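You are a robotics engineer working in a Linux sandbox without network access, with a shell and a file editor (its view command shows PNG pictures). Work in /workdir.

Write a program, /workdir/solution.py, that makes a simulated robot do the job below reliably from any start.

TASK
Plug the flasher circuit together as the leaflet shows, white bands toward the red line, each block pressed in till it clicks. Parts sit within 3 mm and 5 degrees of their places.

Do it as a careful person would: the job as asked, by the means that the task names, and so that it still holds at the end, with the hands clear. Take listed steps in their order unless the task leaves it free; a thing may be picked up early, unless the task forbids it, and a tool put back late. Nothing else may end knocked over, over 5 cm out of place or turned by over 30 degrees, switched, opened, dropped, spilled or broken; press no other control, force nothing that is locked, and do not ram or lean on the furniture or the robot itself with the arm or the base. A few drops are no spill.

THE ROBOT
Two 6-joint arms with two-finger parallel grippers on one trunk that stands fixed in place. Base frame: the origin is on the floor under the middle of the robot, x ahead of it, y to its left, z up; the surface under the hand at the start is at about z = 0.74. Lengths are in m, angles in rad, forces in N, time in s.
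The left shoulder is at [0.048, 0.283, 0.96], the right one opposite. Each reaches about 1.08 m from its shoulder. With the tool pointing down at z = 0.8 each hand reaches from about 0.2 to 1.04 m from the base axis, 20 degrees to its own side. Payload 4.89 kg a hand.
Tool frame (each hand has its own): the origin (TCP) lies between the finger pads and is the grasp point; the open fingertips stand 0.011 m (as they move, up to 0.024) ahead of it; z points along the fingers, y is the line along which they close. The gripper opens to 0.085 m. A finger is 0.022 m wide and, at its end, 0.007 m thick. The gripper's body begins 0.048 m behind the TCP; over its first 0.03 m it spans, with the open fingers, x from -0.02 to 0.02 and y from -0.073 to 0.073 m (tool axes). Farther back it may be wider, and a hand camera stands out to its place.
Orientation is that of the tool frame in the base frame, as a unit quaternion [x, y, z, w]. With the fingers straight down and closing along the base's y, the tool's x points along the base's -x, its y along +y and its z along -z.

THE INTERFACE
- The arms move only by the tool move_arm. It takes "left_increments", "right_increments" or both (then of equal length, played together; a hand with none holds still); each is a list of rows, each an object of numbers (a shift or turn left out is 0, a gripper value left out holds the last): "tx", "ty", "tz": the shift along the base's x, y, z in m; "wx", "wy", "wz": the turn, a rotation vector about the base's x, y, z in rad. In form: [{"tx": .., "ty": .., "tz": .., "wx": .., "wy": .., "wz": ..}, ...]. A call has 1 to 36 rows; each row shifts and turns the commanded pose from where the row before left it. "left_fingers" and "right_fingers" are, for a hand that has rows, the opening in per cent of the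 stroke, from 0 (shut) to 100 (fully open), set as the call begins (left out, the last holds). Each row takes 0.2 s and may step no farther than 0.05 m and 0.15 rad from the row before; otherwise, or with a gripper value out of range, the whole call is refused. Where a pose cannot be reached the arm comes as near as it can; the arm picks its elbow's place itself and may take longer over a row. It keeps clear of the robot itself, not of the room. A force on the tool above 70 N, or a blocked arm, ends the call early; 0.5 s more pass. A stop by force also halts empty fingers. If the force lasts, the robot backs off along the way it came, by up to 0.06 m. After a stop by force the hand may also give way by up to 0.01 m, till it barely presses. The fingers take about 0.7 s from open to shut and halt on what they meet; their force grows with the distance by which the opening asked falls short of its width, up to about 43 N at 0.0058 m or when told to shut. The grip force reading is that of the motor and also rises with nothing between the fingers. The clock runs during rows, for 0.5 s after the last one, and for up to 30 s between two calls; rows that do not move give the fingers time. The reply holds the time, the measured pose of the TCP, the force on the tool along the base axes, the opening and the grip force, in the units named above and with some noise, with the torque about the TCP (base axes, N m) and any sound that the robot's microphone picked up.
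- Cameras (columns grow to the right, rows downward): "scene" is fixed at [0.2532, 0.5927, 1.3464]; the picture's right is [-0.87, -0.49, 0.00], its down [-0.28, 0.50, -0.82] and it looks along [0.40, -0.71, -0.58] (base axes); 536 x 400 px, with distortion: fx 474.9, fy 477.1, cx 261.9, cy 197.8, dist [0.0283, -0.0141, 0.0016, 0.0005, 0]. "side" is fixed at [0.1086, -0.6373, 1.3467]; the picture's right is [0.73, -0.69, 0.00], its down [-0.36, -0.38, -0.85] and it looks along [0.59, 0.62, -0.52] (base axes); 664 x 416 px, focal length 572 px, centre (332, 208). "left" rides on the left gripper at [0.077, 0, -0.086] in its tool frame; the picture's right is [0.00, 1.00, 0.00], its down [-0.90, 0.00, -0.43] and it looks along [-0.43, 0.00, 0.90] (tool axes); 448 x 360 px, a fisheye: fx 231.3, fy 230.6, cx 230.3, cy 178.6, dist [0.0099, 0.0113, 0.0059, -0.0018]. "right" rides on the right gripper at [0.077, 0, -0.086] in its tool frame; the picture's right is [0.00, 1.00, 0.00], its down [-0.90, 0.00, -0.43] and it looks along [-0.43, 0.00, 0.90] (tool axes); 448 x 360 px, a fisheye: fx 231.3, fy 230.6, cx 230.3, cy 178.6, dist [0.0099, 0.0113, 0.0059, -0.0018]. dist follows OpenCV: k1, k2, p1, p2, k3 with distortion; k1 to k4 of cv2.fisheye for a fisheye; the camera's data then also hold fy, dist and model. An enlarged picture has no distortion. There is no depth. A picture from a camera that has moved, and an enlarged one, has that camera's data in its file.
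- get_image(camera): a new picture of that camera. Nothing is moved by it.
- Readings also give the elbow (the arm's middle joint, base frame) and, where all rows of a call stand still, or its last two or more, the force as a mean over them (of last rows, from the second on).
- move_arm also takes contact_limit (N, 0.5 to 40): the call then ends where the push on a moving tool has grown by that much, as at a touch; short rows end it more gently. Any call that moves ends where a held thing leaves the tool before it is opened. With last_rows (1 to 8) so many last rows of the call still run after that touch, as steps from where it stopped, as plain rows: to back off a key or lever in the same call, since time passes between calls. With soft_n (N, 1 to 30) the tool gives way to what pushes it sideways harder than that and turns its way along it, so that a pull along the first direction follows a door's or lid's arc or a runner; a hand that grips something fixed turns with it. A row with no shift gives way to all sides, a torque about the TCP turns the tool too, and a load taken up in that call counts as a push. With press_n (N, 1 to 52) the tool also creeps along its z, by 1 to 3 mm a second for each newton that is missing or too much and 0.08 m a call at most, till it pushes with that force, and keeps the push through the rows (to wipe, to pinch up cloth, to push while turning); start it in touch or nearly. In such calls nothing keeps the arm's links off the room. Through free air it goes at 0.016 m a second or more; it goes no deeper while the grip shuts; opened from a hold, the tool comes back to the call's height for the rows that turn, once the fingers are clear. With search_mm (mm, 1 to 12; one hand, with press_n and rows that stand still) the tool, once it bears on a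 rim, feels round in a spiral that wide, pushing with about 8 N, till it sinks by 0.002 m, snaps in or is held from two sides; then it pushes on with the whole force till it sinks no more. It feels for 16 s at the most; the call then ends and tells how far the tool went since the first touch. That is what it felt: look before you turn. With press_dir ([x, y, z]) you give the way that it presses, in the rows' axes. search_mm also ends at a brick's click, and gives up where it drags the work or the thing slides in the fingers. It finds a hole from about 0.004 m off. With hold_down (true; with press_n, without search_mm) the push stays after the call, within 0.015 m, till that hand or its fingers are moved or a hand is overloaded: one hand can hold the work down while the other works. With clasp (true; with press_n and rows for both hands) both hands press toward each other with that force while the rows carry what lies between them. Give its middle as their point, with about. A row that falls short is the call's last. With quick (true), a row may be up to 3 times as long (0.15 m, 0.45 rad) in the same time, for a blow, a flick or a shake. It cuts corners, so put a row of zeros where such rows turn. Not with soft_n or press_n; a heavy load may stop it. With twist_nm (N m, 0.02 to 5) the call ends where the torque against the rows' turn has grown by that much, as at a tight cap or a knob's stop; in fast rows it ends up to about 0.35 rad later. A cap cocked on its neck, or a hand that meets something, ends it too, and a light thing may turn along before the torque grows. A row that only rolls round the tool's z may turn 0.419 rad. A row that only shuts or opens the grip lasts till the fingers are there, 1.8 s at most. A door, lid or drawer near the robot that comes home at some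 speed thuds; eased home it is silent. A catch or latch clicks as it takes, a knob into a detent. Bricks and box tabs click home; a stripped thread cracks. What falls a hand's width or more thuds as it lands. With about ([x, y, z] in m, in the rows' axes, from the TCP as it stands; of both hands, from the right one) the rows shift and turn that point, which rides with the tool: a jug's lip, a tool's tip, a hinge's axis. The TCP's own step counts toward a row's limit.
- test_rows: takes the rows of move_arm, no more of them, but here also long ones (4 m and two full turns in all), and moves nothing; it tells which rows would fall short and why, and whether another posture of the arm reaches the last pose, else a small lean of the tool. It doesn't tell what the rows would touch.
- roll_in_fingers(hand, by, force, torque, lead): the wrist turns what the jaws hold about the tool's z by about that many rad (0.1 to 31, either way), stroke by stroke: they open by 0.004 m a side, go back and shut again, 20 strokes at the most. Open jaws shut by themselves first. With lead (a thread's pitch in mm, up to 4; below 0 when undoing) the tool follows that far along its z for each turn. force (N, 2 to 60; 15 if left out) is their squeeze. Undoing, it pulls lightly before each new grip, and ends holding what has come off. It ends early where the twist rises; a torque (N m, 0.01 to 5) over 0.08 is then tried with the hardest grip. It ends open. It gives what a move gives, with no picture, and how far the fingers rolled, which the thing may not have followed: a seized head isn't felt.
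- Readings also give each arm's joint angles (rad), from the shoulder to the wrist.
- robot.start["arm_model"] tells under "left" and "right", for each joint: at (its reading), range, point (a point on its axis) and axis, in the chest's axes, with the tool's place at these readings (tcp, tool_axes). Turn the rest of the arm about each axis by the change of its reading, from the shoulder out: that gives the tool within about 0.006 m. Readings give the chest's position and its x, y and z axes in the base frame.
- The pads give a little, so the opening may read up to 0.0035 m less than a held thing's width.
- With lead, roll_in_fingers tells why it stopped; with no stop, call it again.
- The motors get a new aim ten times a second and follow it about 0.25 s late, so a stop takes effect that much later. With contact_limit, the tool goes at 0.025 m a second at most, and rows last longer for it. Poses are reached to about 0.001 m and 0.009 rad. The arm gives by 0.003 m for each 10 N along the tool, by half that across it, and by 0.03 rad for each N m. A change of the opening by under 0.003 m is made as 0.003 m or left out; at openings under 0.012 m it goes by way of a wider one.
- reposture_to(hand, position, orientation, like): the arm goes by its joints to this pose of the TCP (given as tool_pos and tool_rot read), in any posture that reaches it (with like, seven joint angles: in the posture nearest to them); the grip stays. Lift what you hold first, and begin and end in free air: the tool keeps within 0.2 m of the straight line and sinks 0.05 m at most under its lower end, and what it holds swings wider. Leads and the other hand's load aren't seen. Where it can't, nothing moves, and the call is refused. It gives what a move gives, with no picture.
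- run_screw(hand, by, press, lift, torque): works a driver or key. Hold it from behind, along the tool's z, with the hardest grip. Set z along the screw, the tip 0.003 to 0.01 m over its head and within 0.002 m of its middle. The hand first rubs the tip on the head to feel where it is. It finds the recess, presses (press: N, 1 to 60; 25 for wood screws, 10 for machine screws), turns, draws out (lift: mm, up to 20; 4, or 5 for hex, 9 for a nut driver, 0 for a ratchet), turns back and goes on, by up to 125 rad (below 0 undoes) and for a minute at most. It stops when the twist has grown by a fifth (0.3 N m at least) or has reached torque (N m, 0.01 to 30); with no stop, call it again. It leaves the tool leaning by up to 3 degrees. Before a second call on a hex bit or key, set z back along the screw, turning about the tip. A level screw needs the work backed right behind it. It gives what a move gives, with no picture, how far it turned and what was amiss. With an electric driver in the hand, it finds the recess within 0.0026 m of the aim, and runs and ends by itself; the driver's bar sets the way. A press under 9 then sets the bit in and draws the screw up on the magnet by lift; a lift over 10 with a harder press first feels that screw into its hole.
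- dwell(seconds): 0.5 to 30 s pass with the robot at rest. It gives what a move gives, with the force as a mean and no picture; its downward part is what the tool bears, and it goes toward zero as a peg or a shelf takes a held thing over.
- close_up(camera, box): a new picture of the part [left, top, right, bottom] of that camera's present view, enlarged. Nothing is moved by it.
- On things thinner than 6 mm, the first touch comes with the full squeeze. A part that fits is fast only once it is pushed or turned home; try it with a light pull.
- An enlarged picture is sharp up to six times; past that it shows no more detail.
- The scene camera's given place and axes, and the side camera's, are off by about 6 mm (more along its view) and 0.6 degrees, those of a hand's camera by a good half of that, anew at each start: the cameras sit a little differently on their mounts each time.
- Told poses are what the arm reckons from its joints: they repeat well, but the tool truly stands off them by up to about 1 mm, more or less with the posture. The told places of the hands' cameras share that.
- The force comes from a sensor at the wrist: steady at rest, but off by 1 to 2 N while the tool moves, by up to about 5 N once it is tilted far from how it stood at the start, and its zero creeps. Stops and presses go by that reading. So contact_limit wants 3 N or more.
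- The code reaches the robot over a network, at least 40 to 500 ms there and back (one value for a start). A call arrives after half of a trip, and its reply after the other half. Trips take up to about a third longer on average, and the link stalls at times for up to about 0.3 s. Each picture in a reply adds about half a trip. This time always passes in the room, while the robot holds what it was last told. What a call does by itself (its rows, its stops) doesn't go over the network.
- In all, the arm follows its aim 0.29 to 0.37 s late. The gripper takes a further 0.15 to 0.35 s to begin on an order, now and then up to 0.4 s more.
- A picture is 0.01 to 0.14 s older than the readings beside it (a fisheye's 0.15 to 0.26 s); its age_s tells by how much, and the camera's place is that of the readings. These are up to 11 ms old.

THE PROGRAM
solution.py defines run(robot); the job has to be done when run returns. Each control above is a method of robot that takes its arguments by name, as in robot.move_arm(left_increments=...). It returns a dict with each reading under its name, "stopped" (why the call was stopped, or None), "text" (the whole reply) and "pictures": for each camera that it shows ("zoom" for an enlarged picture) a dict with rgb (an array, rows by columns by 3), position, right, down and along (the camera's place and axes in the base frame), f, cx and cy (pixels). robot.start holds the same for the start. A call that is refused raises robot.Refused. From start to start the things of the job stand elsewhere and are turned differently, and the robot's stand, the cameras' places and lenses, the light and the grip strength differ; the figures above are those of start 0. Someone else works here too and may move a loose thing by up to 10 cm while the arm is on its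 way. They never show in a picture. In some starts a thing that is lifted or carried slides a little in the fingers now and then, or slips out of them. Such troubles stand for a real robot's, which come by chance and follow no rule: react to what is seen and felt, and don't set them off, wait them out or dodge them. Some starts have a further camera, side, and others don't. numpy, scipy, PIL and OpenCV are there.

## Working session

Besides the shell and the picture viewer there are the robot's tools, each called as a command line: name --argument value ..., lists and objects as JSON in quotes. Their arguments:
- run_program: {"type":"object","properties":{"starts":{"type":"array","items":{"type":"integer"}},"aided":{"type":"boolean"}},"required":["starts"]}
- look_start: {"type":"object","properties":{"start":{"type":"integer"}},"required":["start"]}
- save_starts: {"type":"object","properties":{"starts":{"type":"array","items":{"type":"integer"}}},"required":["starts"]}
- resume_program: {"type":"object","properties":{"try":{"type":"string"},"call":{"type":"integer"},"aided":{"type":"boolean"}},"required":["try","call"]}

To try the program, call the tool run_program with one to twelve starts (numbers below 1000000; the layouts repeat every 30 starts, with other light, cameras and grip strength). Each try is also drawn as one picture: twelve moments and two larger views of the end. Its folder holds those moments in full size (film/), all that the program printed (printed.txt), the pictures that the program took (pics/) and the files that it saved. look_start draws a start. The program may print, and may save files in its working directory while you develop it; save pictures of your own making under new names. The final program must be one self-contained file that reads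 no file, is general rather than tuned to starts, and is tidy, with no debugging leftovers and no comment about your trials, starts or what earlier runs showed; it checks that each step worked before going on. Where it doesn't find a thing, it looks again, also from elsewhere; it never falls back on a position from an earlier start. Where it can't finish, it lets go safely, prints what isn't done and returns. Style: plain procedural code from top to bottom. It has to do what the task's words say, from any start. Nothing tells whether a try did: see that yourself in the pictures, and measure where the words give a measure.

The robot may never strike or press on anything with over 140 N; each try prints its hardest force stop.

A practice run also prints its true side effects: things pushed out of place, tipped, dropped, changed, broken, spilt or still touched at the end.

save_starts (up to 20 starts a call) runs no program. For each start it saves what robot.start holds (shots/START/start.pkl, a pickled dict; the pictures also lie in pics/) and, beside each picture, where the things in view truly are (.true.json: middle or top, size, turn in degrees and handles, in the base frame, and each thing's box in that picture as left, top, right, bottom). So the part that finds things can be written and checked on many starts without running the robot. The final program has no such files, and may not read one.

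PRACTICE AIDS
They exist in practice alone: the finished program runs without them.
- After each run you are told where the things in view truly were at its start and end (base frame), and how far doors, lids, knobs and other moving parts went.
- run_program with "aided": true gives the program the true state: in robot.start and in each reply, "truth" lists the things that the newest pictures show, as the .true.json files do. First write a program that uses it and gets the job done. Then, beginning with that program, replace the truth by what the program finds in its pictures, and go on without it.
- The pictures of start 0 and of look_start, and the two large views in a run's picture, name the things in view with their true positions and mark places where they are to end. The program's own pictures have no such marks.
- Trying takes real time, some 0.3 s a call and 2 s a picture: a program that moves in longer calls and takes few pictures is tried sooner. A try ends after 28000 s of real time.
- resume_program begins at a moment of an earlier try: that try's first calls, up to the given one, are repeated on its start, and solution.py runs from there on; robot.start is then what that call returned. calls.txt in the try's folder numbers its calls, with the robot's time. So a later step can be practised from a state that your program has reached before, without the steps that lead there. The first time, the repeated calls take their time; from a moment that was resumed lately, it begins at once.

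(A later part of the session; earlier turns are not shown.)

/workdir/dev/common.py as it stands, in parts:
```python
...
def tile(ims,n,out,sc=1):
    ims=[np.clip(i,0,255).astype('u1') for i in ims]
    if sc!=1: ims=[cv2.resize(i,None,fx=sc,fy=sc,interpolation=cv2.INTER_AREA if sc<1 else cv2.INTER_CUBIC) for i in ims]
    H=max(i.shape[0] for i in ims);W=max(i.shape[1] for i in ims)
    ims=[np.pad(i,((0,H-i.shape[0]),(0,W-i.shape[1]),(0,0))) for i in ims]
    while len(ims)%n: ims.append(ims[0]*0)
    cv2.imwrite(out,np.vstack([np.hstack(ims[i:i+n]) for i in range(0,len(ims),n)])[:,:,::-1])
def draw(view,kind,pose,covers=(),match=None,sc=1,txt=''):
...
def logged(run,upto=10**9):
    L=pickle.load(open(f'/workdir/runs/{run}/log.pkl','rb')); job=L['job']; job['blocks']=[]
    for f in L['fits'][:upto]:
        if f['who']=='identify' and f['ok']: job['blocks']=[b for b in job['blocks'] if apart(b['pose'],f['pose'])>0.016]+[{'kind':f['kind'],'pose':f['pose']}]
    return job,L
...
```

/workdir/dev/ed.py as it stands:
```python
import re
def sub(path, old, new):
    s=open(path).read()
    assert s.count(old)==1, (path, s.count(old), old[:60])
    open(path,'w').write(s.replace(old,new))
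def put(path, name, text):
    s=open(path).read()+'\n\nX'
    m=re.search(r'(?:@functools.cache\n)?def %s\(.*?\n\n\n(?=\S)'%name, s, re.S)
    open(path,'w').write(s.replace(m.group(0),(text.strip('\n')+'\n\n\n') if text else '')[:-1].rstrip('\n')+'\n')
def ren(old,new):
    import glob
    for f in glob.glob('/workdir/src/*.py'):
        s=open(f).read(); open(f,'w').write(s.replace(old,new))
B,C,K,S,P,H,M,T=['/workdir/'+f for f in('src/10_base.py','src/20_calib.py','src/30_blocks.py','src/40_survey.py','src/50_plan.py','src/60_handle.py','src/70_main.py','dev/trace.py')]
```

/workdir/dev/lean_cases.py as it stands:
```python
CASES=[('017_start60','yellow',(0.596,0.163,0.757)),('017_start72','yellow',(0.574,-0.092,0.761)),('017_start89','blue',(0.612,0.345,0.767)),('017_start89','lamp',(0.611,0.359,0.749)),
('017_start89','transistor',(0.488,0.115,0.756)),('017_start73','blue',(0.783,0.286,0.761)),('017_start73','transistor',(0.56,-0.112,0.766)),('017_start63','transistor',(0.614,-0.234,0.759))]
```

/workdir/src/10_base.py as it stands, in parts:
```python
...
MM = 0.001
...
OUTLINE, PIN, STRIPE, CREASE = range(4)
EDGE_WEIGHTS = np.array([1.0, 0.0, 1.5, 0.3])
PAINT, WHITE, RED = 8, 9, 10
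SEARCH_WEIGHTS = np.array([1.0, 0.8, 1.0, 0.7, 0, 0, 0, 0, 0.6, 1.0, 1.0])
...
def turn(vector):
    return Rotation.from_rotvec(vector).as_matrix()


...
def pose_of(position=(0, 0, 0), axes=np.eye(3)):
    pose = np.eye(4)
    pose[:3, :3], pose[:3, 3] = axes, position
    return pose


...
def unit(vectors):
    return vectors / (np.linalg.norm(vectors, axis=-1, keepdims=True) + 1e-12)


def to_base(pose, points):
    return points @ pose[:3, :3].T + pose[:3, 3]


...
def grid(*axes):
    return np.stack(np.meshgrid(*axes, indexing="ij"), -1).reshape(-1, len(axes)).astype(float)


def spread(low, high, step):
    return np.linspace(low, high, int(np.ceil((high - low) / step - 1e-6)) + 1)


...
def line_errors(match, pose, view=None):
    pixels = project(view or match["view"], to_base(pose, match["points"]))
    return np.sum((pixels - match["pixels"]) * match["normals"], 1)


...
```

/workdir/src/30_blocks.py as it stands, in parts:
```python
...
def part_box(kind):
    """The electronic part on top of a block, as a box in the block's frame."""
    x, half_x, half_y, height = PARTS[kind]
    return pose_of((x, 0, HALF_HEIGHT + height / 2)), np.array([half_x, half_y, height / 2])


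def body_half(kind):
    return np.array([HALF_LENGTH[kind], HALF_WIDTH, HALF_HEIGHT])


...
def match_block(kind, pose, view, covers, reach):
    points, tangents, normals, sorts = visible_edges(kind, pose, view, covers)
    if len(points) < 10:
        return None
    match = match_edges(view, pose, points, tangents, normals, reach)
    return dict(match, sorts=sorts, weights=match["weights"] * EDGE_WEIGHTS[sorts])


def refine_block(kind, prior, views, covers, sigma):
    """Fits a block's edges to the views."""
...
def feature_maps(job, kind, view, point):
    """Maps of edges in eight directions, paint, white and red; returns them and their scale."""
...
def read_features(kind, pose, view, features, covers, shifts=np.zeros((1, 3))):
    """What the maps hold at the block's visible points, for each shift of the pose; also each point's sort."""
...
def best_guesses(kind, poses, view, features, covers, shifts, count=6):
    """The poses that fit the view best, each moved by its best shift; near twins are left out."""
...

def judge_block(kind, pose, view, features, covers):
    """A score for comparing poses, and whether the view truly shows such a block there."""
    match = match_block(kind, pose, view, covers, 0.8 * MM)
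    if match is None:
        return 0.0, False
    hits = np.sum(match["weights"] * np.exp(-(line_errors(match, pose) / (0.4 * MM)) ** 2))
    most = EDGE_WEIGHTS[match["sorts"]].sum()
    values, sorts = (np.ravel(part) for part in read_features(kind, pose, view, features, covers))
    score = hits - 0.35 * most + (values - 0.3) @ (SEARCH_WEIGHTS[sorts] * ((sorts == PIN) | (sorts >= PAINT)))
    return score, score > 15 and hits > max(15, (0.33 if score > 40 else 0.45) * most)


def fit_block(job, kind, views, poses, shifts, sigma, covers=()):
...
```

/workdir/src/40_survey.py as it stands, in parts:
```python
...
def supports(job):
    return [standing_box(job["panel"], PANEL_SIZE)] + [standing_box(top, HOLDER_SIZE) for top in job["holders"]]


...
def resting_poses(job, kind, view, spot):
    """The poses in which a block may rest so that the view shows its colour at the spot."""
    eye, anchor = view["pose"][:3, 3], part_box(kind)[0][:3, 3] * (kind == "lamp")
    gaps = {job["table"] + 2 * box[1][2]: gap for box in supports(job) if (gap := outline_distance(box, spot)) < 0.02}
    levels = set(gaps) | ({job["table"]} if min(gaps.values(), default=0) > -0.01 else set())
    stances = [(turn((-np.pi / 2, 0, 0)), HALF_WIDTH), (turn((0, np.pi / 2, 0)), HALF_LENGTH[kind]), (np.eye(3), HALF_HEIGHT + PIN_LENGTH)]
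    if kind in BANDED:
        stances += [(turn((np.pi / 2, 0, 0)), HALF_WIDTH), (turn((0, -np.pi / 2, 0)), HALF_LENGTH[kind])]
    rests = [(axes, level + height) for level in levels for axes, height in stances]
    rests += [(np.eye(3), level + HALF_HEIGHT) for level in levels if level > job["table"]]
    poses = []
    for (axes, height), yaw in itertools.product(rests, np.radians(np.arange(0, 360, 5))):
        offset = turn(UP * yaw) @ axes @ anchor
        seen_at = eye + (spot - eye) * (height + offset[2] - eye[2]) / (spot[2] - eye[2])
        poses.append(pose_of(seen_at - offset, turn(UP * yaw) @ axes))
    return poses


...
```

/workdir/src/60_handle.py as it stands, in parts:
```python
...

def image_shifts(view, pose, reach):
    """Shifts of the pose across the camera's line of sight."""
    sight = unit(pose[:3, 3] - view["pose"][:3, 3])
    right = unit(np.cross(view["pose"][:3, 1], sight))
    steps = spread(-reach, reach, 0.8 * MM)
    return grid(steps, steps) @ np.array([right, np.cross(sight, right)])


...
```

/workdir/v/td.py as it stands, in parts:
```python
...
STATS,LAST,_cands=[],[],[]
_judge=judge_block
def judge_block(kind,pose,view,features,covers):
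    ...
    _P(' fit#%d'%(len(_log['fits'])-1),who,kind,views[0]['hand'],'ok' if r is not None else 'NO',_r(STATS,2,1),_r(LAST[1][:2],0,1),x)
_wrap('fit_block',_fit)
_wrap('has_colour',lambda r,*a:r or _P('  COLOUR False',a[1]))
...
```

```bash
cd /workdir; cp -r src src_017; python3 - <<'E'
exec(open('dev/ed.py').read())
put(K,'judge_block','''
def judge_block(kind, pose, view, features, covers):
    """A score for comparing poses, the share of edges that fit, and whether the view truly shows such a block."""
    match = match_block(kind, pose, view, covers, 0.8 * MM)
    if match is None:
        return 0.0, 0.0, False
    hits = np.sum(match["weights"] * np.exp(-(line_errors(match, pose) / (0.4 * MM)) ** 2))
    most = max(EDGE_WEIGHTS[match["sorts"]].sum(), 1)
    values, sorts = (np.ravel(part) for part in read_features(kind, pose, view, features, covers))
    score = hits - 0.35 * most + (values - 0.3) @ (SEARCH_WEIGHTS[sorts] * ((sorts == PIN) | (sorts >= PAINT)))
    return score, hits / most, min(score, hits) > 15 and hits / most > (0.33 if score > 40 else 0.45)
''')
put(K,'fit_block','''
def best_fit(job, kind, views, poses, shifts, sigma, covers):
    """The pose, near one of those given, that suits the views best, with its score and each view's verdict."""
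    features, fits = [feature_maps(job, kind, view, poses[0][:3, 3]) for view in views], []
    for guess in best_guesses(kind, poses, views[0], features[0], covers, shifts):
        pose = refine_block(kind, guess, views, covers, sigma(guess))
        scores, shares, sure = zip(*(judge_block(kind, pose, *pair, covers) for pair in zip(views, features)))
        fits.append({"pose": pose, "score": sum(scores), "share": min(shares), "sure": sure})
    return max(fits, key=lambda fit: fit["score"])


def fit_block(job, kind, views, poses, shifts, sigma, covers=()):
    """The best pose near one of those given, if the first view shows such a block there; else None."""
    fit = best_fit(job, kind, views, poses, shifts, sigma, covers)
    return fit["pose"] if fit["sure"][0] else None


def image_shifts(view, pose, reach, step=0.8 * MM):
    """Shifts of the pose across the camera's line of sight."""
    sight = unit(pose[:3, 3] - view["pose"][:3, 3])
    right = unit(np.cross(view["pose"][:3, 1], sight))
    steps = spread(-reach, reach, step)
    return grid(steps, steps) @ np.array([right, np.cross(sight, right)])


def fit_any_pose(job, kind, views, spot, covers):
    """Searches all orientations for a block that two views show near the spot, narrowing down in rounds."""
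    random, features = np.random.default_rng(0), [feature_maps(job, kind, view, spot) for view in views]
    sight = unit(spot - views[0]["pose"][:3, 3])
    poses = [pose_of(spot + sight * random.uniform(-0.015, 0.008) - axes @ colour_anchor(kind), axes)
             for axes in Rotation.from_quat(random.normal(size=(8000, 4))).as_matrix()]
    shifts, depths = image_shifts(views[0], pose_of(spot), 14 * MM, 1.4 * MM), spread(-0.025, 0.025, MM)[:, None] * sight
    for count, scatter in ((40, 0.1), (12, 0.04)):
        best = [best_guesses(kind, [pose], views[1], features[1], covers, depths)[0]
                for pose in best_guesses(kind, poses, views[0], features[0], covers, shifts, count)]
        poses = [pose @ pose_of(axes=turn(random.normal(0, scatter, 3))) for pose in best for _ in range(40)]
        shifts = image_shifts(views[0], pose_of(spot), 3 * MM, 0.6 * MM)
    return best_fit(job, kind, views, poses, shifts, lambda _: np.r_[np.full(3, 6 * MM), np.full(3, 0.15)], covers)
''')
put(H,'image_shifts','')
sub(K,'def body_half(kind):','''def colour_anchor(kind):
    """The point of a block at which its telling colour is seen."""
    return part_box(kind)[0][:3, 3] * (kind == "lamp")


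def body_half(kind):''')
sub(S,'eye, anchor = view["pose"][:3, 3], part_box(kind)[0][:3, 3] * (kind == "lamp")','eye, anchor = view["pose"][:3, 3], colour_anchor(kind)')
E
cat > dev/t34.py <<'E'
exec(open('dev/common.py').read()); exec(open('dev/lean_cases.py').read())
from multiprocessing import Pool
cv2.setNumThreads(1)
def one(c):
    run,kind,p=c; p=np.array(p); job,L=logged(run)
    ids=[i for i,f in enumerate(L['fits']) if f['kind']==kind and f['who']=='identify' and np.linalg.norm(f['pose'][:2,3]-p[:2])<0.02][-4:]
    V={i:dict(L['fits'][i]['views'][0],rgb=L['fits'][i]['views'][0]['rgb'].astype('f4')) for i in ids}
    s=lambda i:unit(p-V[i]['pose'][:3,3])
    a,b=min(itertools.permutations(ids,2),key=lambda ab:abs(np.arccos(np.clip(s(ab[0])@s(ab[1]),-1,1))-0.36)+0.01*(ab[0]>ab[1]))
    views=[V[a],V[b]]; spot=np.r_[p[:2]+0.004,job['table']+0.015]
    if kind=='lamp': spot=np.r_[to_base(L['fits'][6]['pose'],colour_anchor(kind))[:2],spot[2]]
    t=time.time(); cov=supports(job)
    flat=best_fit(job,kind,views,resting_poses(job,kind,views[0],spot),grid(spread(-.015,.015,.00125),spread(-.015,.015,.00125),[0]),resting_sigma,cov)
    fit=fit_any_pose(job,kind,views,spot,cov)
    print(run,kind,a,b,round(np.arccos(s(a)@s(b))*57.3),'flat',round(flat['score']),round(flat['share'],2),'free',round(fit['score']),round(fit['share'],2),[int(x) for x in fit['sure']],np.round((fit['pose'][:3,3]-p)*1e3,1),fit['pose'][2,:3].round(2),round(time.time()-t),flush=True)
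    return [draw(v,kind,fit['pose'],cov)[70:-70,70:-70] for v in views]
with Pool(2) as P: ims=sum(P.map(one,CASES,1),[])
tile(ims,6,'v/a.png',1)
E
python3 dev/t34.py
```

```text
017_start60 yellow 121 122 21 flat 48 0.19 free 158 0.82 [1, 1] [1.8 2.  3.3] [ 0.01 -0.7  -0.72] 30
017_start72 yellow 121 137 36 flat 22 0.18 free 97 0.64 [1, 1] [ 1.4 -0.2 -3. ] [ 0.42  0.03 -0.91] 31
017_start89 blue 62 105 22 flat 69 0.4 free 143 0.89 [1, 1] [ 1.7  3.  -1.5] [-0.01  1.    0.01] 29
017_start89 lamp 111 124 20 flat 50 0.26 free 60 0.51 [1, 1] [  3.2 -11.   17.9] [0.02 1.   0.01] 35
017_start89 transistor 182 183 21 flat 61 0.25 free 227 0.78 [1, 1] [ 1.4  1.3 -3. ] [ 0.02 -0.81 -0.58] 37
017_start73 blue 149 152 19 flat 33 0.22 free 162 0.75 [1, 1] [-1.  -1.7 -5.4] [-0.4   0.02 -0.92] 30
017_start73 transistor 173 175 17 flat 136 0.41 free 148 0.43 [1, 1] [ 1.3  2.3 -0.1] [-0.04 -1.    0.01] 35
017_start63 transistor 139 142 4 flat 73 0.22 free 45 0.24 [1, 0] [ 32.3   0.9 -37.4] [-0.98 -0.04 -0.18] 35
```

View /workdir/v/a.png

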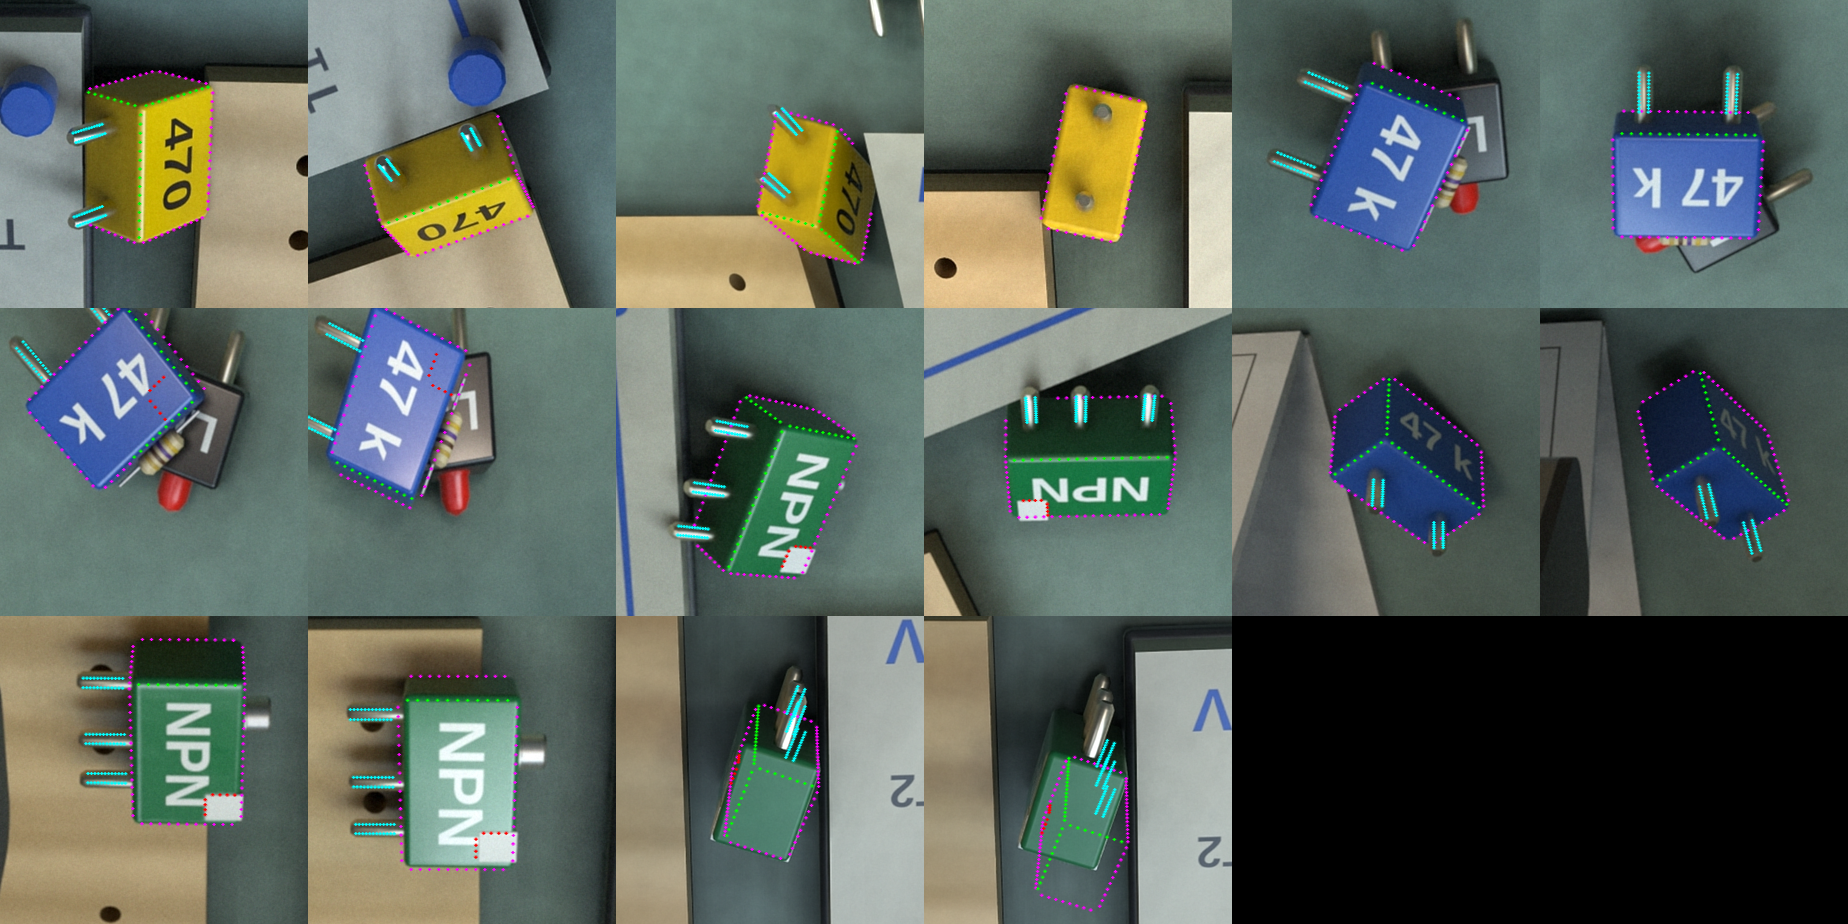

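```bash
cd /workdir && wc -l src/*.py dev/trace.py dev/drop.py && cat src/00*.py src/10*.py
```

```text
  501 src/10_base.py
   81 src/20_calib.py
  243 src/30_blocks.py
  225 src/40_survey.py
  160 src/50_plan.py
  247 src/60_handle.py
   62 src/70_main.py
   70 dev/trace.py
   29 dev/drop.py
 1618 total
"""Plugs the flasher circuit together with two hands.

A block that lies on its side is picked up by its ends and passed to the other
hand, which takes it from the top and presses it into its socket. Everything is
located with the hand cameras, which are first calibrated on the panel's print.
A pose is a 4 x 4 matrix in the base frame; lengths are in metres.
"""
import functools
import itertools

import cv2
import numpy as np
from scipy.optimize import least_squares
from scipy.spatial.transform import Rotation

MM = 0.001
HANDS = ("left", "right")
OTHER = {"left": "right", "right": "left"}
SIDE = {"left": 1.0, "right": -1.0}
UP = np.array([0.0, 0.0, 1.0])
DOWN = np.diag([-1.0, 1.0, -1.0])
STROKE = 0.085
NOMINAL_TABLE = 0.74
TRAVEL_HEIGHT = 0.13
CLEARANCE = 2 * MM
FINGERTIP = 23.5 * MM
# Boxes round a finger: half width, inner and outer face from the pad, near and far end from the tip.
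FINGER = np.array([[11, 0, 7.5, 0, 38], [7.5, 7.5, 14, 6.5, 38], [20, 0, 34, 38, 70], [20, 10, 48, 70, 100]]) * MM
# Boxes round the knuckles, the wrist and the camera: middle and half sizes in the tool's frame.
WRIST = np.array([[0, 0, -80, 20, 68, 30], [0, 0, -175, 48, 48, 100], [70, 0, -100, 42, 28, 40]]) * MM
# A window sill overhangs the back of the table, and the leaflet is a card that leans back from its foot.
TABLE_DEPTH, SILL_OVERHANG = 0.6, 0.07
CARD_WIDTH, CARD_HEIGHT, CARD_LEAN = 0.42, 0.31, 0.5
# Ways to look over the table: the tool's yaw, its places ahead of the panel and its places to the side.
SURVEYS = ((0.0, (-0.1, 0.02, 0.13), (0.12, 0.33)), (0.5, (-0.13, -0.01, 0.11), (0.02, 0.23, 0.44)),
           (-0.5, (-0.1, 0.02, 0.14), (0.07, 0.22, 0.38)))

# Panel frame: origin in the middle of its top, y toward the red line.
PANEL_SIZE = np.array([264, 214, 24]) * MM
POSTS = np.array([[-118, 90], [-118, -92]]) * MM
TRACES = np.array(
    [[-108, 90, 90, 90], [-108, -92, 90, -92]]
    + [[s * x0, y0, s * x1, y1] for s in (-1, 1) for x0, y0, x1, y1 in (
        (90, 88, 90, 75), (30, 88, 30, 75), (90, 45, 90, 29), (30, 45, 30, -18),
        (90, -1, 90, -40), (90, -76, 90, -90), (88, -20, 72, -20), (43, -20, 32, -20),
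        (27, -22, 4, -35.6), (-4, -40.4, -27, -54.2), (32, -56, 85, -56))]) * MM
# The leaflet's steps in their order: kind of block, and name, x, y and turn of its sockets.
LEAFLET = (
    ("blue", (("R2", -30, 60, 90), ("R3", 30, 60, 90))),
    ("yellow", (("R1", -90, 60, 90), ("R4", 90, 60, 90))),
    ("lamp", (("D1", -90, 14, 90), ("D2", 90, 14, 90))),
    ("capacitor", (("C1", -57.5, -20, 0), ("C2", 57.5, -20, 0))),
    ("transistor", (("T1", -90, -58, 90), ("T2", 90, -58, 90))),
)

# Block frame: origin in the middle of the body, x toward the white band, pins along -z.
HALF_WIDTH, HALF_HEIGHT, PIN_LENGTH, PIN_RADIUS, BEVEL = np.array([9, 12, 12, 1.6, 1.2]) * MM
KINDS = ("blue", "yellow", "lamp", "capacitor", "transistor", "purple")
BANDED = ("lamp", "transistor")
HALF_LENGTH = {kind: (19 if kind == "transistor" else 16) * MM for kind in KINDS}
PINS = {kind: np.array([13, 2, -13] if kind == "transistor" else [9.5, -9.5]) * MM for kind in KINDS}
# The white band: its two edges from the block's end, and how far it reaches down the sides.
BAND = np.array([9, 2, 8]) * MM
# The part on a block's top: its x, half length, half width and height.
PARTS = {kind: np.array([0, 6, 2.5, 5]) * MM for kind in KINDS}
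PARTS.update(lamp=np.array([-4, 3, 3, 10]) * MM, capacitor=np.array([0, 9, 3, 7]) * MM,
             transistor=np.array([-4, 3.5, 3.5, 6]) * MM)
# A block is held from the top, by its two ends, or from one side.
STYLES = ("top", "ends", "side")
HOLDER_SIZE = np.array([152, 128, 17]) * MM
# Hue, its tolerance and least saturation. A lamp is known by its red part.
COLOURS = {"blue": (222, 17, 0.32), "yellow": (47, 12, 0.42), "lamp": (358, 13, 0.5), "capacitor": (17, 11, 0.4),
           "transistor": (149, 21, 0.26), "purple": (295, 52, 0.2), "red": (352, 16, 0.25), "wood": (41, 22, 0.13)}
# Lowest hue, highest hue and least saturation that the colours keep when glare makes them pale.
PALE_COLOURS = {"blue": (200, 243, 0.3), "yellow": (32, 70, 0.17), "lamp": (-25, 15, 0.25),
                "capacitor": (-5, 30, 0.15), "transistor": (120, 188, 0.17), "purple": (245, 345, 0.18)}
# Brightness and two colour differences, weighted so that shadows count for less than paint.
CONTRAST = np.array([[0.33, 0.33, 0.33], [1.0, -1.0, 0.0], [0.5, 0.5, -1.0]])
# Sorts of edge on a block with their weights, and the feature maps that follow the eight of edges.
OUTLINE, PIN, STRIPE, CREASE = range(4)
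EDGE_WEIGHTS = np.array([1.0, 0.0, 1.5, 0.3])
PAINT, WHITE, RED = 8, 9, 10
SEARCH_WEIGHTS = np.array([1.0, 0.8, 1.0, 0.7, 0, 0, 0, 0, 0.6, 1.0, 1.0])


# ---------------------------------------------------------------- geometry

def turn(vector):
    return Rotation.from_rotvec(vector).as_matrix()


def rotvec(matrix):
    return Rotation.from_matrix(matrix[:3, :3]).as_rotvec()


def pose_of(position=(0, 0, 0), axes=np.eye(3)):
    pose = np.eye(4)
    pose[:3, :3], pose[:3, 3] = axes, position
    return pose


def flat_pose(x, y, z, yaw):
    return pose_of((x, y, z), turn(UP * yaw))


def twist_pose(twist):
    return pose_of(twist[:3], turn(twist[3:]))


def shifted(pose, offset):
    return pose_of(pose[:3, 3] + offset, pose[:3, :3])


def yaw_of(pose):
    return np.arctan2(pose[1, 0], pose[0, 0])


def wrap(angle):
    return (angle + np.pi) % (2 * np.pi) - np.pi


def unit(vectors):
    return vectors / (np.linalg.norm(vectors, axis=-1, keepdims=True) + 1e-12)


def to_base(pose, points):
    return points @ pose[:3, :3].T + pose[:3, 3]


def to_local(pose, points):
    return (points - pose[:3, 3]) @ pose[:3, :3]


def apart(a, b):
    return np.linalg.norm(a[:3, 3] - b[:3, 3])


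def angle_between(a, b):
    return np.linalg.norm(rotvec(a[:3, :3].T @ b[:3, :3]))


def grid(*axes):
    return np.stack(np.meshgrid(*axes, indexing="ij"), -1).reshape(-1, len(axes)).astype(float)


def spread(low, high, step):
    return np.linspace(low, high, int(np.ceil((high - low) / step - 1e-6)) + 1)


def tool_pose(position, yaw=0.0, tilt=(0, 0, 0)):
    """The fingers point down, turned by yaw and then leaned by the rotation vector tilt."""
    return pose_of(position, turn(tilt) @ turn(UP * yaw) @ DOWN)


def yaw_and_tilt(pose):
    axis = np.cross(-UP, pose[:3, 2])
    tilt = unit(axis) * np.arctan2(np.linalg.norm(axis), -pose[2, 2])
    return yaw_of(turn(-tilt) @ pose[:3, :3] @ DOWN), tilt


def box_distance(box, points):
    """Signed distance of the points from a box, given as its pose and its half sizes."""
    gaps = np.abs(to_local(box[0], points)) - box[1]
    return np.linalg.norm(np.maximum(gaps, 0), axis=-1) + np.minimum(gaps.max(-1), 0)


def hidden_by(box, eye, points):
    """Which of the points the box hides from the eye."""
    start, ray = to_local(box[0], points), (eye - points) @ box[0][:3, :3]
    ray = np.where(np.abs(ray) < 1e-9, 1e-9, ray)
    a, b = (-box[1] - start) / ray, (box[1] - start) / ray
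    enter, leave = np.minimum(a, b).max(-1), np.maximum(a, b).min(-1)
    return (enter < leave) & (leave > 0) & (enter < 1)


def box_points(boxes, step):
    return np.concatenate([to_base(pose, grid(*(spread(-h, h, step) for h in half))) for pose, half in boxes])


def finger_boxes(pose, opening):
    """Boxes round both fingers of a tool at that pose."""
    return [(pose @ pose_of((0, side * (opening + inner + outer) / 2, FINGERTIP - (near + far) / 2)),
             np.array([half, (outer - inner) / 2, (far - near) / 2]))
            for half, inner, outer, near, far in FINGER for side in (-1, 1)]


@functools.cache
def hand_points(opening):
    """Points that fill the fingers, the wrist and the camera, in the tool's frame."""
    wrist = [(pose_of(box[:3]), box[3:]) for box in WRIST]
    return np.r_[box_points(finger_boxes(np.eye(4), opening), 4 * MM), box_points(wrist, 10 * MM)]


# ---------------------------------------------------------------- arms

def arm_chain(model, joints):
    """The tool's pose in the chest's axes and its Jacobian at the given joint angles."""
    frame, axes, points = np.eye(4), [], []
    for axis, point, angle in zip(np.array(model["axis"]), np.array(model["point"]), joints - model["at"]):
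        axes.append(frame[:3, :3] @ axis)
        points.append(to_base(frame, point))
        rotation = cv2.Rodrigues(axis * angle)[0]
        frame = frame @ pose_of(point - rotation @ point, rotation)
    tool = frame @ pose_of(model["tcp"], np.array(model["tool_axes"]).T)
    return tool, np.hstack([np.cross(axes, tool[:3, 3] - points), axes]).T


def solve_joints(job, hand, pose):
    """Joint angles for the pose in the arm's starting posture, or None if it is out of easy reach."""
    model = job["arm_model"][hand]
    goal = np.linalg.inv(job["chest"]) @ pose
    joints = np.array(model["at"])
    joints[6] += yaw_and_tilt(arm_chain(model, joints)[0])[0] * -job["roll_sign"][hand]
    joints[6] += yaw_and_tilt(goal)[0] * job["roll_sign"][hand]
    for _ in range(30):
        tool, jacobian = arm_chain(model, joints)
        error = np.r_[goal[:3, 3] - tool[:3, 3], rotvec(goal[:3, :3] @ tool[:3, :3].T)]
        if np.abs(error).max() < 5e-4:
            joints[6] = wrap(joints[6])
            limits = np.array(model["range"])
            free = np.delete(np.minimum(joints - limits[:, 0], limits[:, 1] - joints), 2)
            return joints if free.min() > 0.06 and free[2] > 0.3 else None
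        step = jacobian.T @ np.linalg.solve(jacobian @ jacobian.T + 1e-4 * np.eye(6), error)
        joints = joints + step * min(1.0, 0.4 / np.abs(step).max())
    return None


def tool(job, hand):
    reading = job["reading"]
    return pose_of(reading[hand + "_tool_pos"], Rotation.from_quat(reading[hand + "_tool_rot"]).as_matrix())


def width(job, hand):
    return job["reading"][hand + "_gripper_width"]


def way_to(job, hand, goal):
    """Poses from the hand's present one to the goal, with the wrist rolling the way it is free to."""
    start = tool(job, hand)
    (yaw0, tilt0), (yaw1, tilt1) = yaw_and_tilt(start), yaw_and_tilt(goal)
    swing = wrap(yaw1 - yaw0)
    joints = solve_joints(job, hand, goal)
    if joints is not None:
        roll = (joints[6] - job["reading"][hand + "_joint angles"][6]) * job["roll_sign"][hand]
        swing += 2 * np.pi * np.round((roll - swing) / (2 * np.pi))
    steps = max(apart(start, goal) / 0.035, np.hypot(swing, np.linalg.norm(tilt1 - tilt0)) / 0.12, 1)
    return [tool_pose(start[:3, 3] + s * (goal[:3, 3] - start[:3, 3]), yaw0 + s * swing, tilt0 + s * (tilt1 - tilt0))
            for s in spread(0, 1, 1 / steps)]


def rows_along(poses):
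    steps = [np.r_[b[:3, 3] - a[:3, 3], rotvec(b[:3, :3] @ a[:3, :3].T)] for a, b in zip(poses, poses[1:])]
    return [dict(zip(("tx", "ty", "tz", "wx", "wy", "wz"), map(float, step))) for step in steps]


def still(count):
    return [{"tx": 0.0} for _ in range(count)]


def play(job, hand, rows, **options):
    """Plays the rows; returns why the robot stopped or refused, or None."""
    for first in range(0, len(rows), 36):
        try:
            job["reading"] = job["robot"].move_arm(**{hand + "_increments": rows[first:first + 36]}, **options)
        except job["robot"].Refused as refusal:
            return f"refused: {refusal}"
        if job["reading"]["stopped"]:
            break
    return job["reading"]["stopped"]


def furniture_gap(job, points):
    return min((box_distance(box, points).min() for box in job["furniture"].values()), default=np.inf)


def move(job, hand, goal, **options):
    """Moves the hand straight to the goal unless it would meet furniture; returns why it fell short, or None."""
    way, points = way_to(job, hand, goal), hand_points(round(width(job, hand), 3))
    gaps = [furniture_gap(job, to_base(pose, points)) for pose in way]
    if min(gaps) < min(gaps[0], 0) - 2 * MM:
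        return "furniture is in the way"
    return play(job, hand, rows_along(way) + still(2), **options)


def set_fingers(job, hand, opening):
    play(job, hand, still(1), **{hand + "_fingers": float(np.clip(100 * opening / STROKE, 0, 100))})


def backed(pose, distance):
    """The tool's pose drawn back along its fingers."""
    return pose @ pose_of((0, 0, -distance))


def travel(job, hand, goal):
    """Goes over the blocks and in front of the leaflet, then gently to the goal; returns whether it got there."""
    level, limit = job["table"] + TRAVEL_HEIGHT, job["panel"][0, 3] + 0.1
    start, end = (shifted(pose, UP * max(level - pose[2, 3], 0)) for pose in (tool(job, hand), goal))
    near_start, near_end = (shifted(pose, (min(limit - pose[0, 3], 0), 0, 0)) for pose in (start, end))
    near = apart(start, end) < 0.06 and angle_between(start, end) < 0.2
    brisk = [start] if near else [start, near_start, near_end]
    for pose, options in [(pose, {}) for pose in brisk] + [(pose, {"contact_limit": 8.0}) for pose in (end, goal)]:
        present = tool(job, hand)
        if apart(pose, present) > 3 * MM or angle_between(present, pose) > 0.03:
            if move(job, hand, pose, **options):
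                return False
    return apart(goal, tool(job, hand)) < 6 * MM


def park(job, hand):
    return travel(job, hand, tool_pose((0.5, 0.48 * SIDE[hand], job["table"] + 0.26)))


# ---------------------------------------------------------------- cameras

def project(view, points):
    local = to_local(view["pose"], points)
    x, y, z = local[..., 0], local[..., 1], local[..., 2]
    if view["fisheye"]:
        radius = np.hypot(x, y) + 1e-12
        angle = np.arctan2(radius, z)
        scale = angle * np.polyval(np.r_[view["dist"][::-1], 1.0], angle ** 2) / radius
    else:
        scale = 1 / np.maximum(z, 1e-3)
    return np.stack([view["cx"] + view["f"] * scale * x, view["cy"] + view["fy"] * scale * y], -1)


def in_picture(view, pixels, margin=2):
    rows, columns = view["rgb"].shape[:2]
    return np.all((pixels >= margin) & (pixels <= np.array([columns, rows]) - 1 - margin), -1)


def in_sight(view, points, covers=()):
    """Which of the points lie in the picture, hidden neither by the hand's own fingers nor by the covers."""
    seen = in_picture(view, project(view, points), 6)
    for cover in (*view["fingers"], *covers):
        seen &= ~hidden_by(cover, view["pose"][:3, 3], points)
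    return seen


def sample(image, pixels):
    """Bilinear lookup at pixels, an array of rows by columns by 2."""
    return cv2.remap(image, pixels.astype(np.float32), None, cv2.INTER_LINEAR, borderMode=cv2.BORDER_REPLICATE)


def place_view(job, view):
    """Gives the view the tool's and the camera's pose, by the camera's told pose and the calibration."""
    calibration = job["calibration"][view["hand"]]
    view["tool"] = shifted(view["told"], -calibration["offset"]) @ np.linalg.inv(calibration["told_mount"])
    view["pose"], view["fingers"] = view["tool"] @ calibration["mount"], finger_boxes(view["tool"], view["opening"])
    return view


def make_view(job, hand, picture):
    axes = np.array([picture["right"], picture["down"], picture["along"]]).T
    fisheye = picture.get("model") == "fisheye"
    shift = 0.0 if fisheye else 0.5
    return place_view(job, {
        "hand": hand, "rgb": np.asarray(picture["rgb"], np.float32), "opening": width(job, hand),
        "told": pose_of(picture["position"], Rotation.from_matrix(axes).as_matrix()),
        "fisheye": fisheye, "dist": picture.get("dist"), "f": picture["f"], "fy": picture.get("fy", picture["f"]),
        "cx": picture["cx"] - shift, "cy": picture["cy"] - shift})


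def wide_view(job, hand):
    return make_view(job, hand, job["robot"].get_image(camera=hand)["pictures"][hand])


def close_view(job, hand, point, radius):
    """An enlarged picture of what lies within radius of the point."""
    lens = dict(job["lens"][hand], pose=tool(job, hand) @ job["calibration"][hand]["mount"])
    size = np.array(lens["rgb"].shape[1::-1])
    middle = np.clip(project(lens, point), 12, size - 12)
    half = max(radius * lens["f"] / np.linalg.norm(point - lens["pose"][:3, 3]), 30)
    box = np.r_[np.maximum(middle - half, 0), np.minimum(middle + half, size)]
    reply = job["robot"].close_up(camera=hand, box=[int(round(edge)) for edge in box])
    return make_view(job, hand, reply["pictures"]["zoom"])


def plan_view(view, image, origin, shape, step):
    """The image laid out on the plane z = 0 of the pose origin, rows along its x and columns along its y."""
    points = grid(np.arange(shape[0]) * step, np.arange(shape[1]) * step, [0])
    pixels = project(view, to_base(origin, points)).reshape(*shape, 2)
    return sample(image, pixels), in_picture(view, pixels)


def best_peaks(response, offsets):
    """For each row of response, the offset of its peak (near ones preferred) and the peak's height."""
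    inner = response[:, 1:-1]
    is_peak = (inner >= response[:, :-2]) & (inner > response[:, 2:])
    rating = np.where(is_peak, inner, 0) * np.exp(-0.7 * (offsets[1:-1] / offsets[-1]) ** 2)
    rows, index = np.arange(len(response)), rating.argmax(1) + 1
    before, peak, after = (response[rows, index + k] for k in (-1, 0, 1))
    fraction = np.clip(0.5 * (before - after) / np.minimum(before - 2 * peak + after, -1e-9), -0.5, 0.5)
    return offsets[index] + fraction * (offsets[1] - offsets[0]), np.where(rating.max(1) > 0, peak, 0)


def match_lines(view, pose, points, tangents, targets):
    """Pairs model points with the picture's lines on which the targets lie (all in the model's frame)."""
    pixels = project(view, to_base(pose, targets))
    along = unit(project(view, to_base(pose, targets + tangents * 1e-4)) - pixels)
    scale = np.linalg.norm(to_base(pose, targets) - view["pose"][:3, 3], axis=1) / view["f"]
    return {"view": view, "points": points, "pixels": pixels,
            "normals": along[:, ::-1] * [1, -1] * scale[:, None]}


def line_errors(match, pose, view=None):
    pixels = project(view or match["view"], to_base(pose, match["points"]))
    return np.sum((pixels - match["pixels"]) * match["normals"], 1)


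def fit_pose(matches, pose, prior, sigma, tolerance):
    """Robust fit of a pose to matched lines, drawn toward the prior by sigma (in the prior's axes)."""
    local = np.linalg.inv(prior) @ pose
    twist = np.r_[local[:3, 3], rotvec(local)]
    trust = np.concatenate([match["weights"] for match in matches])

    def errors(twist):
        return np.concatenate([line_errors(match, prior @ twist_pose(twist)) for match in matches])

    error = errors(twist)
    jacobian = np.array([(errors(twist + 1e-5 * axis) - error) / 1e-5 for axis in np.eye(6)]).T
    step, stiffness = np.zeros(6), 1 / np.square(sigma)
    for _ in range(6):
        weights = trust / (1 + ((error + jacobian @ step) / tolerance) ** 2) ** 2 / (3 * tolerance) ** 2
        normal = jacobian.T @ (weights[:, None] * jacobian) + np.diag(stiffness)
        step = -np.linalg.solve(normal, jacobian.T @ (weights * error) + stiffness * twist)
    return prior @ twist_pose(twist + step)


# ---------------------------------------------------------------- panel

def socket_seat(socket):
    """The pose, in the panel's frame, of a block that is home in the socket."""
    _, x, y, angle = socket
    return flat_pose(x * MM, y * MM, HALF_HEIGHT, np.radians(angle))


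def panel_probes():
    """Points on the printed traces and in the holes, with their tangents and half widths."""
    points, tangents, halves = [], [], []
    for x0, y0, x1, y1 in TRACES:
        a, b = np.array([x0, y0, 0]), np.array([x1, y1, 0])
        for s in spread(0, np.linalg.norm(b - a), 4 * MM):
            points.append(a + s * unit(b - a)), tangents.append(unit(b - a)), halves.append(0.8 * MM)
    for kind, sockets in LEAFLET:
        for socket, pin, tangent in itertools.product(sockets, PINS[kind], np.eye(3)[:2]):
            points.append(to_base(socket_seat(socket), np.array([pin, 0, -HALF_HEIGHT])))
            tangents.append(tangent), halves.append(2.1 * MM)
    return np.array(points), np.array(tangents), np.array(halves)


def match_panel(view, pose, reach, covers):
    """Finds the panel's dark traces and holes within reach of where the pose puts them."""
    points, tangents, halves = panel_probes()
    across = np.cross(UP, tangents)
    offsets = np.linspace(-reach, reach, 31)
    blur = max(0.3 * MM * view["f"] / apart(view["pose"], pose), 0.6)
    shade = cv2.GaussianBlur(np.log(view["rgb"][..., 1] + 12), (0, 0), blur)

    def shade_at(multiple, extra=0.0):
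        distance = offsets + (halves * multiple + extra)[:, None]
        return sample(shade, project(view, to_base(pose, points[:, None] + distance[..., None] * across[:, None])))

    gap = max(0.6 * MM, apart(view["pose"], pose) / view["f"])
    left, right = shade_at(-1, -gap) - shade_at(-0.6), shade_at(1, gap) - shade_at(0.6)
    found, height = best_peaks((left + right) / 2 - 0.25 * np.abs(left - right), offsets)
    match = match_lines(view, pose, points, tangents, points + found[:, None] * across)
    match["weights"] = in_sight(view, to_base(pose, points), covers) * np.clip((height - 0.04) / 0.1, 0, 1)
    return match


def refine_panel(view, pose, reach=6 * MM, covers=()):
    """Fits the panel to one picture; returns its pose, how many probes agree with it, and their match."""
    prior = flat_pose(*pose[:3, 3], yaw_of(pose))
    for reach in (reach, reach, 3 * MM, 2 * MM, 1.2 * MM):
        match = match_panel(view, pose, reach, covers)
        pose = fit_pose([match], pose, prior, [0.02, 0.02, 0.006, 0.005, 0.005, 0.1], reach / 4)
    match["weights"] = match["weights"] * (np.abs(line_errors(match, pose)) < 0.35 * MM)
    return pose, match["weights"].sum(), match


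def search_panel(view, height):
    """Looks for the panel's print anywhere on the table; returns its pose or None."""
    step, half = 2 * MM, 75
    origin = flat_pose(0.25, -0.5, height, 0)
    shade, valid = plan_view(view, np.log(view["rgb"][..., 1] + 12), origin, (800, 1000), step / 2)
    ridges = np.minimum(cv2.morphologyEx(shade, cv2.MORPH_BLACKHAT, np.ones((7, 7))), 0.3) * valid
    ridges = cv2.resize(ridges, None, fx=0.5, fy=0.5, interpolation=cv2.INTER_AREA)
    ridges = cv2.GaussianBlur(ridges, (0, 0), 1.0) - cv2.GaussianBlur(ridges, (0, 0), 4.0)
    guesses = []
    for yaw in np.radians(np.arange(0, 360, 3)):
        pattern = np.zeros((2 * half + 1, 2 * half + 1), np.float32)
        for trace in TRACES:
            ends = trace.reshape(2, 2) @ turn(UP * yaw)[:2, :2].T / step + half
            cv2.line(pattern, *(tuple(map(int, end[::-1] * 16)) for end in ends), 1.0, 1, cv2.LINE_8, 4)
        _, score, _, (column, row) = cv2.minMaxLoc(cv2.matchTemplate(ridges, pattern, cv2.TM_CCORR))
        guesses.append((score / pattern.sum(), yaw, (row + half) * step, (column + half) * step))
    fits = [refine_panel(view, origin @ flat_pose(x, y, 0, yaw + flip))
            for _, yaw, x, y in sorted(guesses)[-4:] for flip in (0, np.pi)]
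    pose, agreeing, _ = max(fits, key=lambda fit: fit[1])
    return pose if agreeing > 110 else Nonecat: 'src/00*.py': No such file or directory
```

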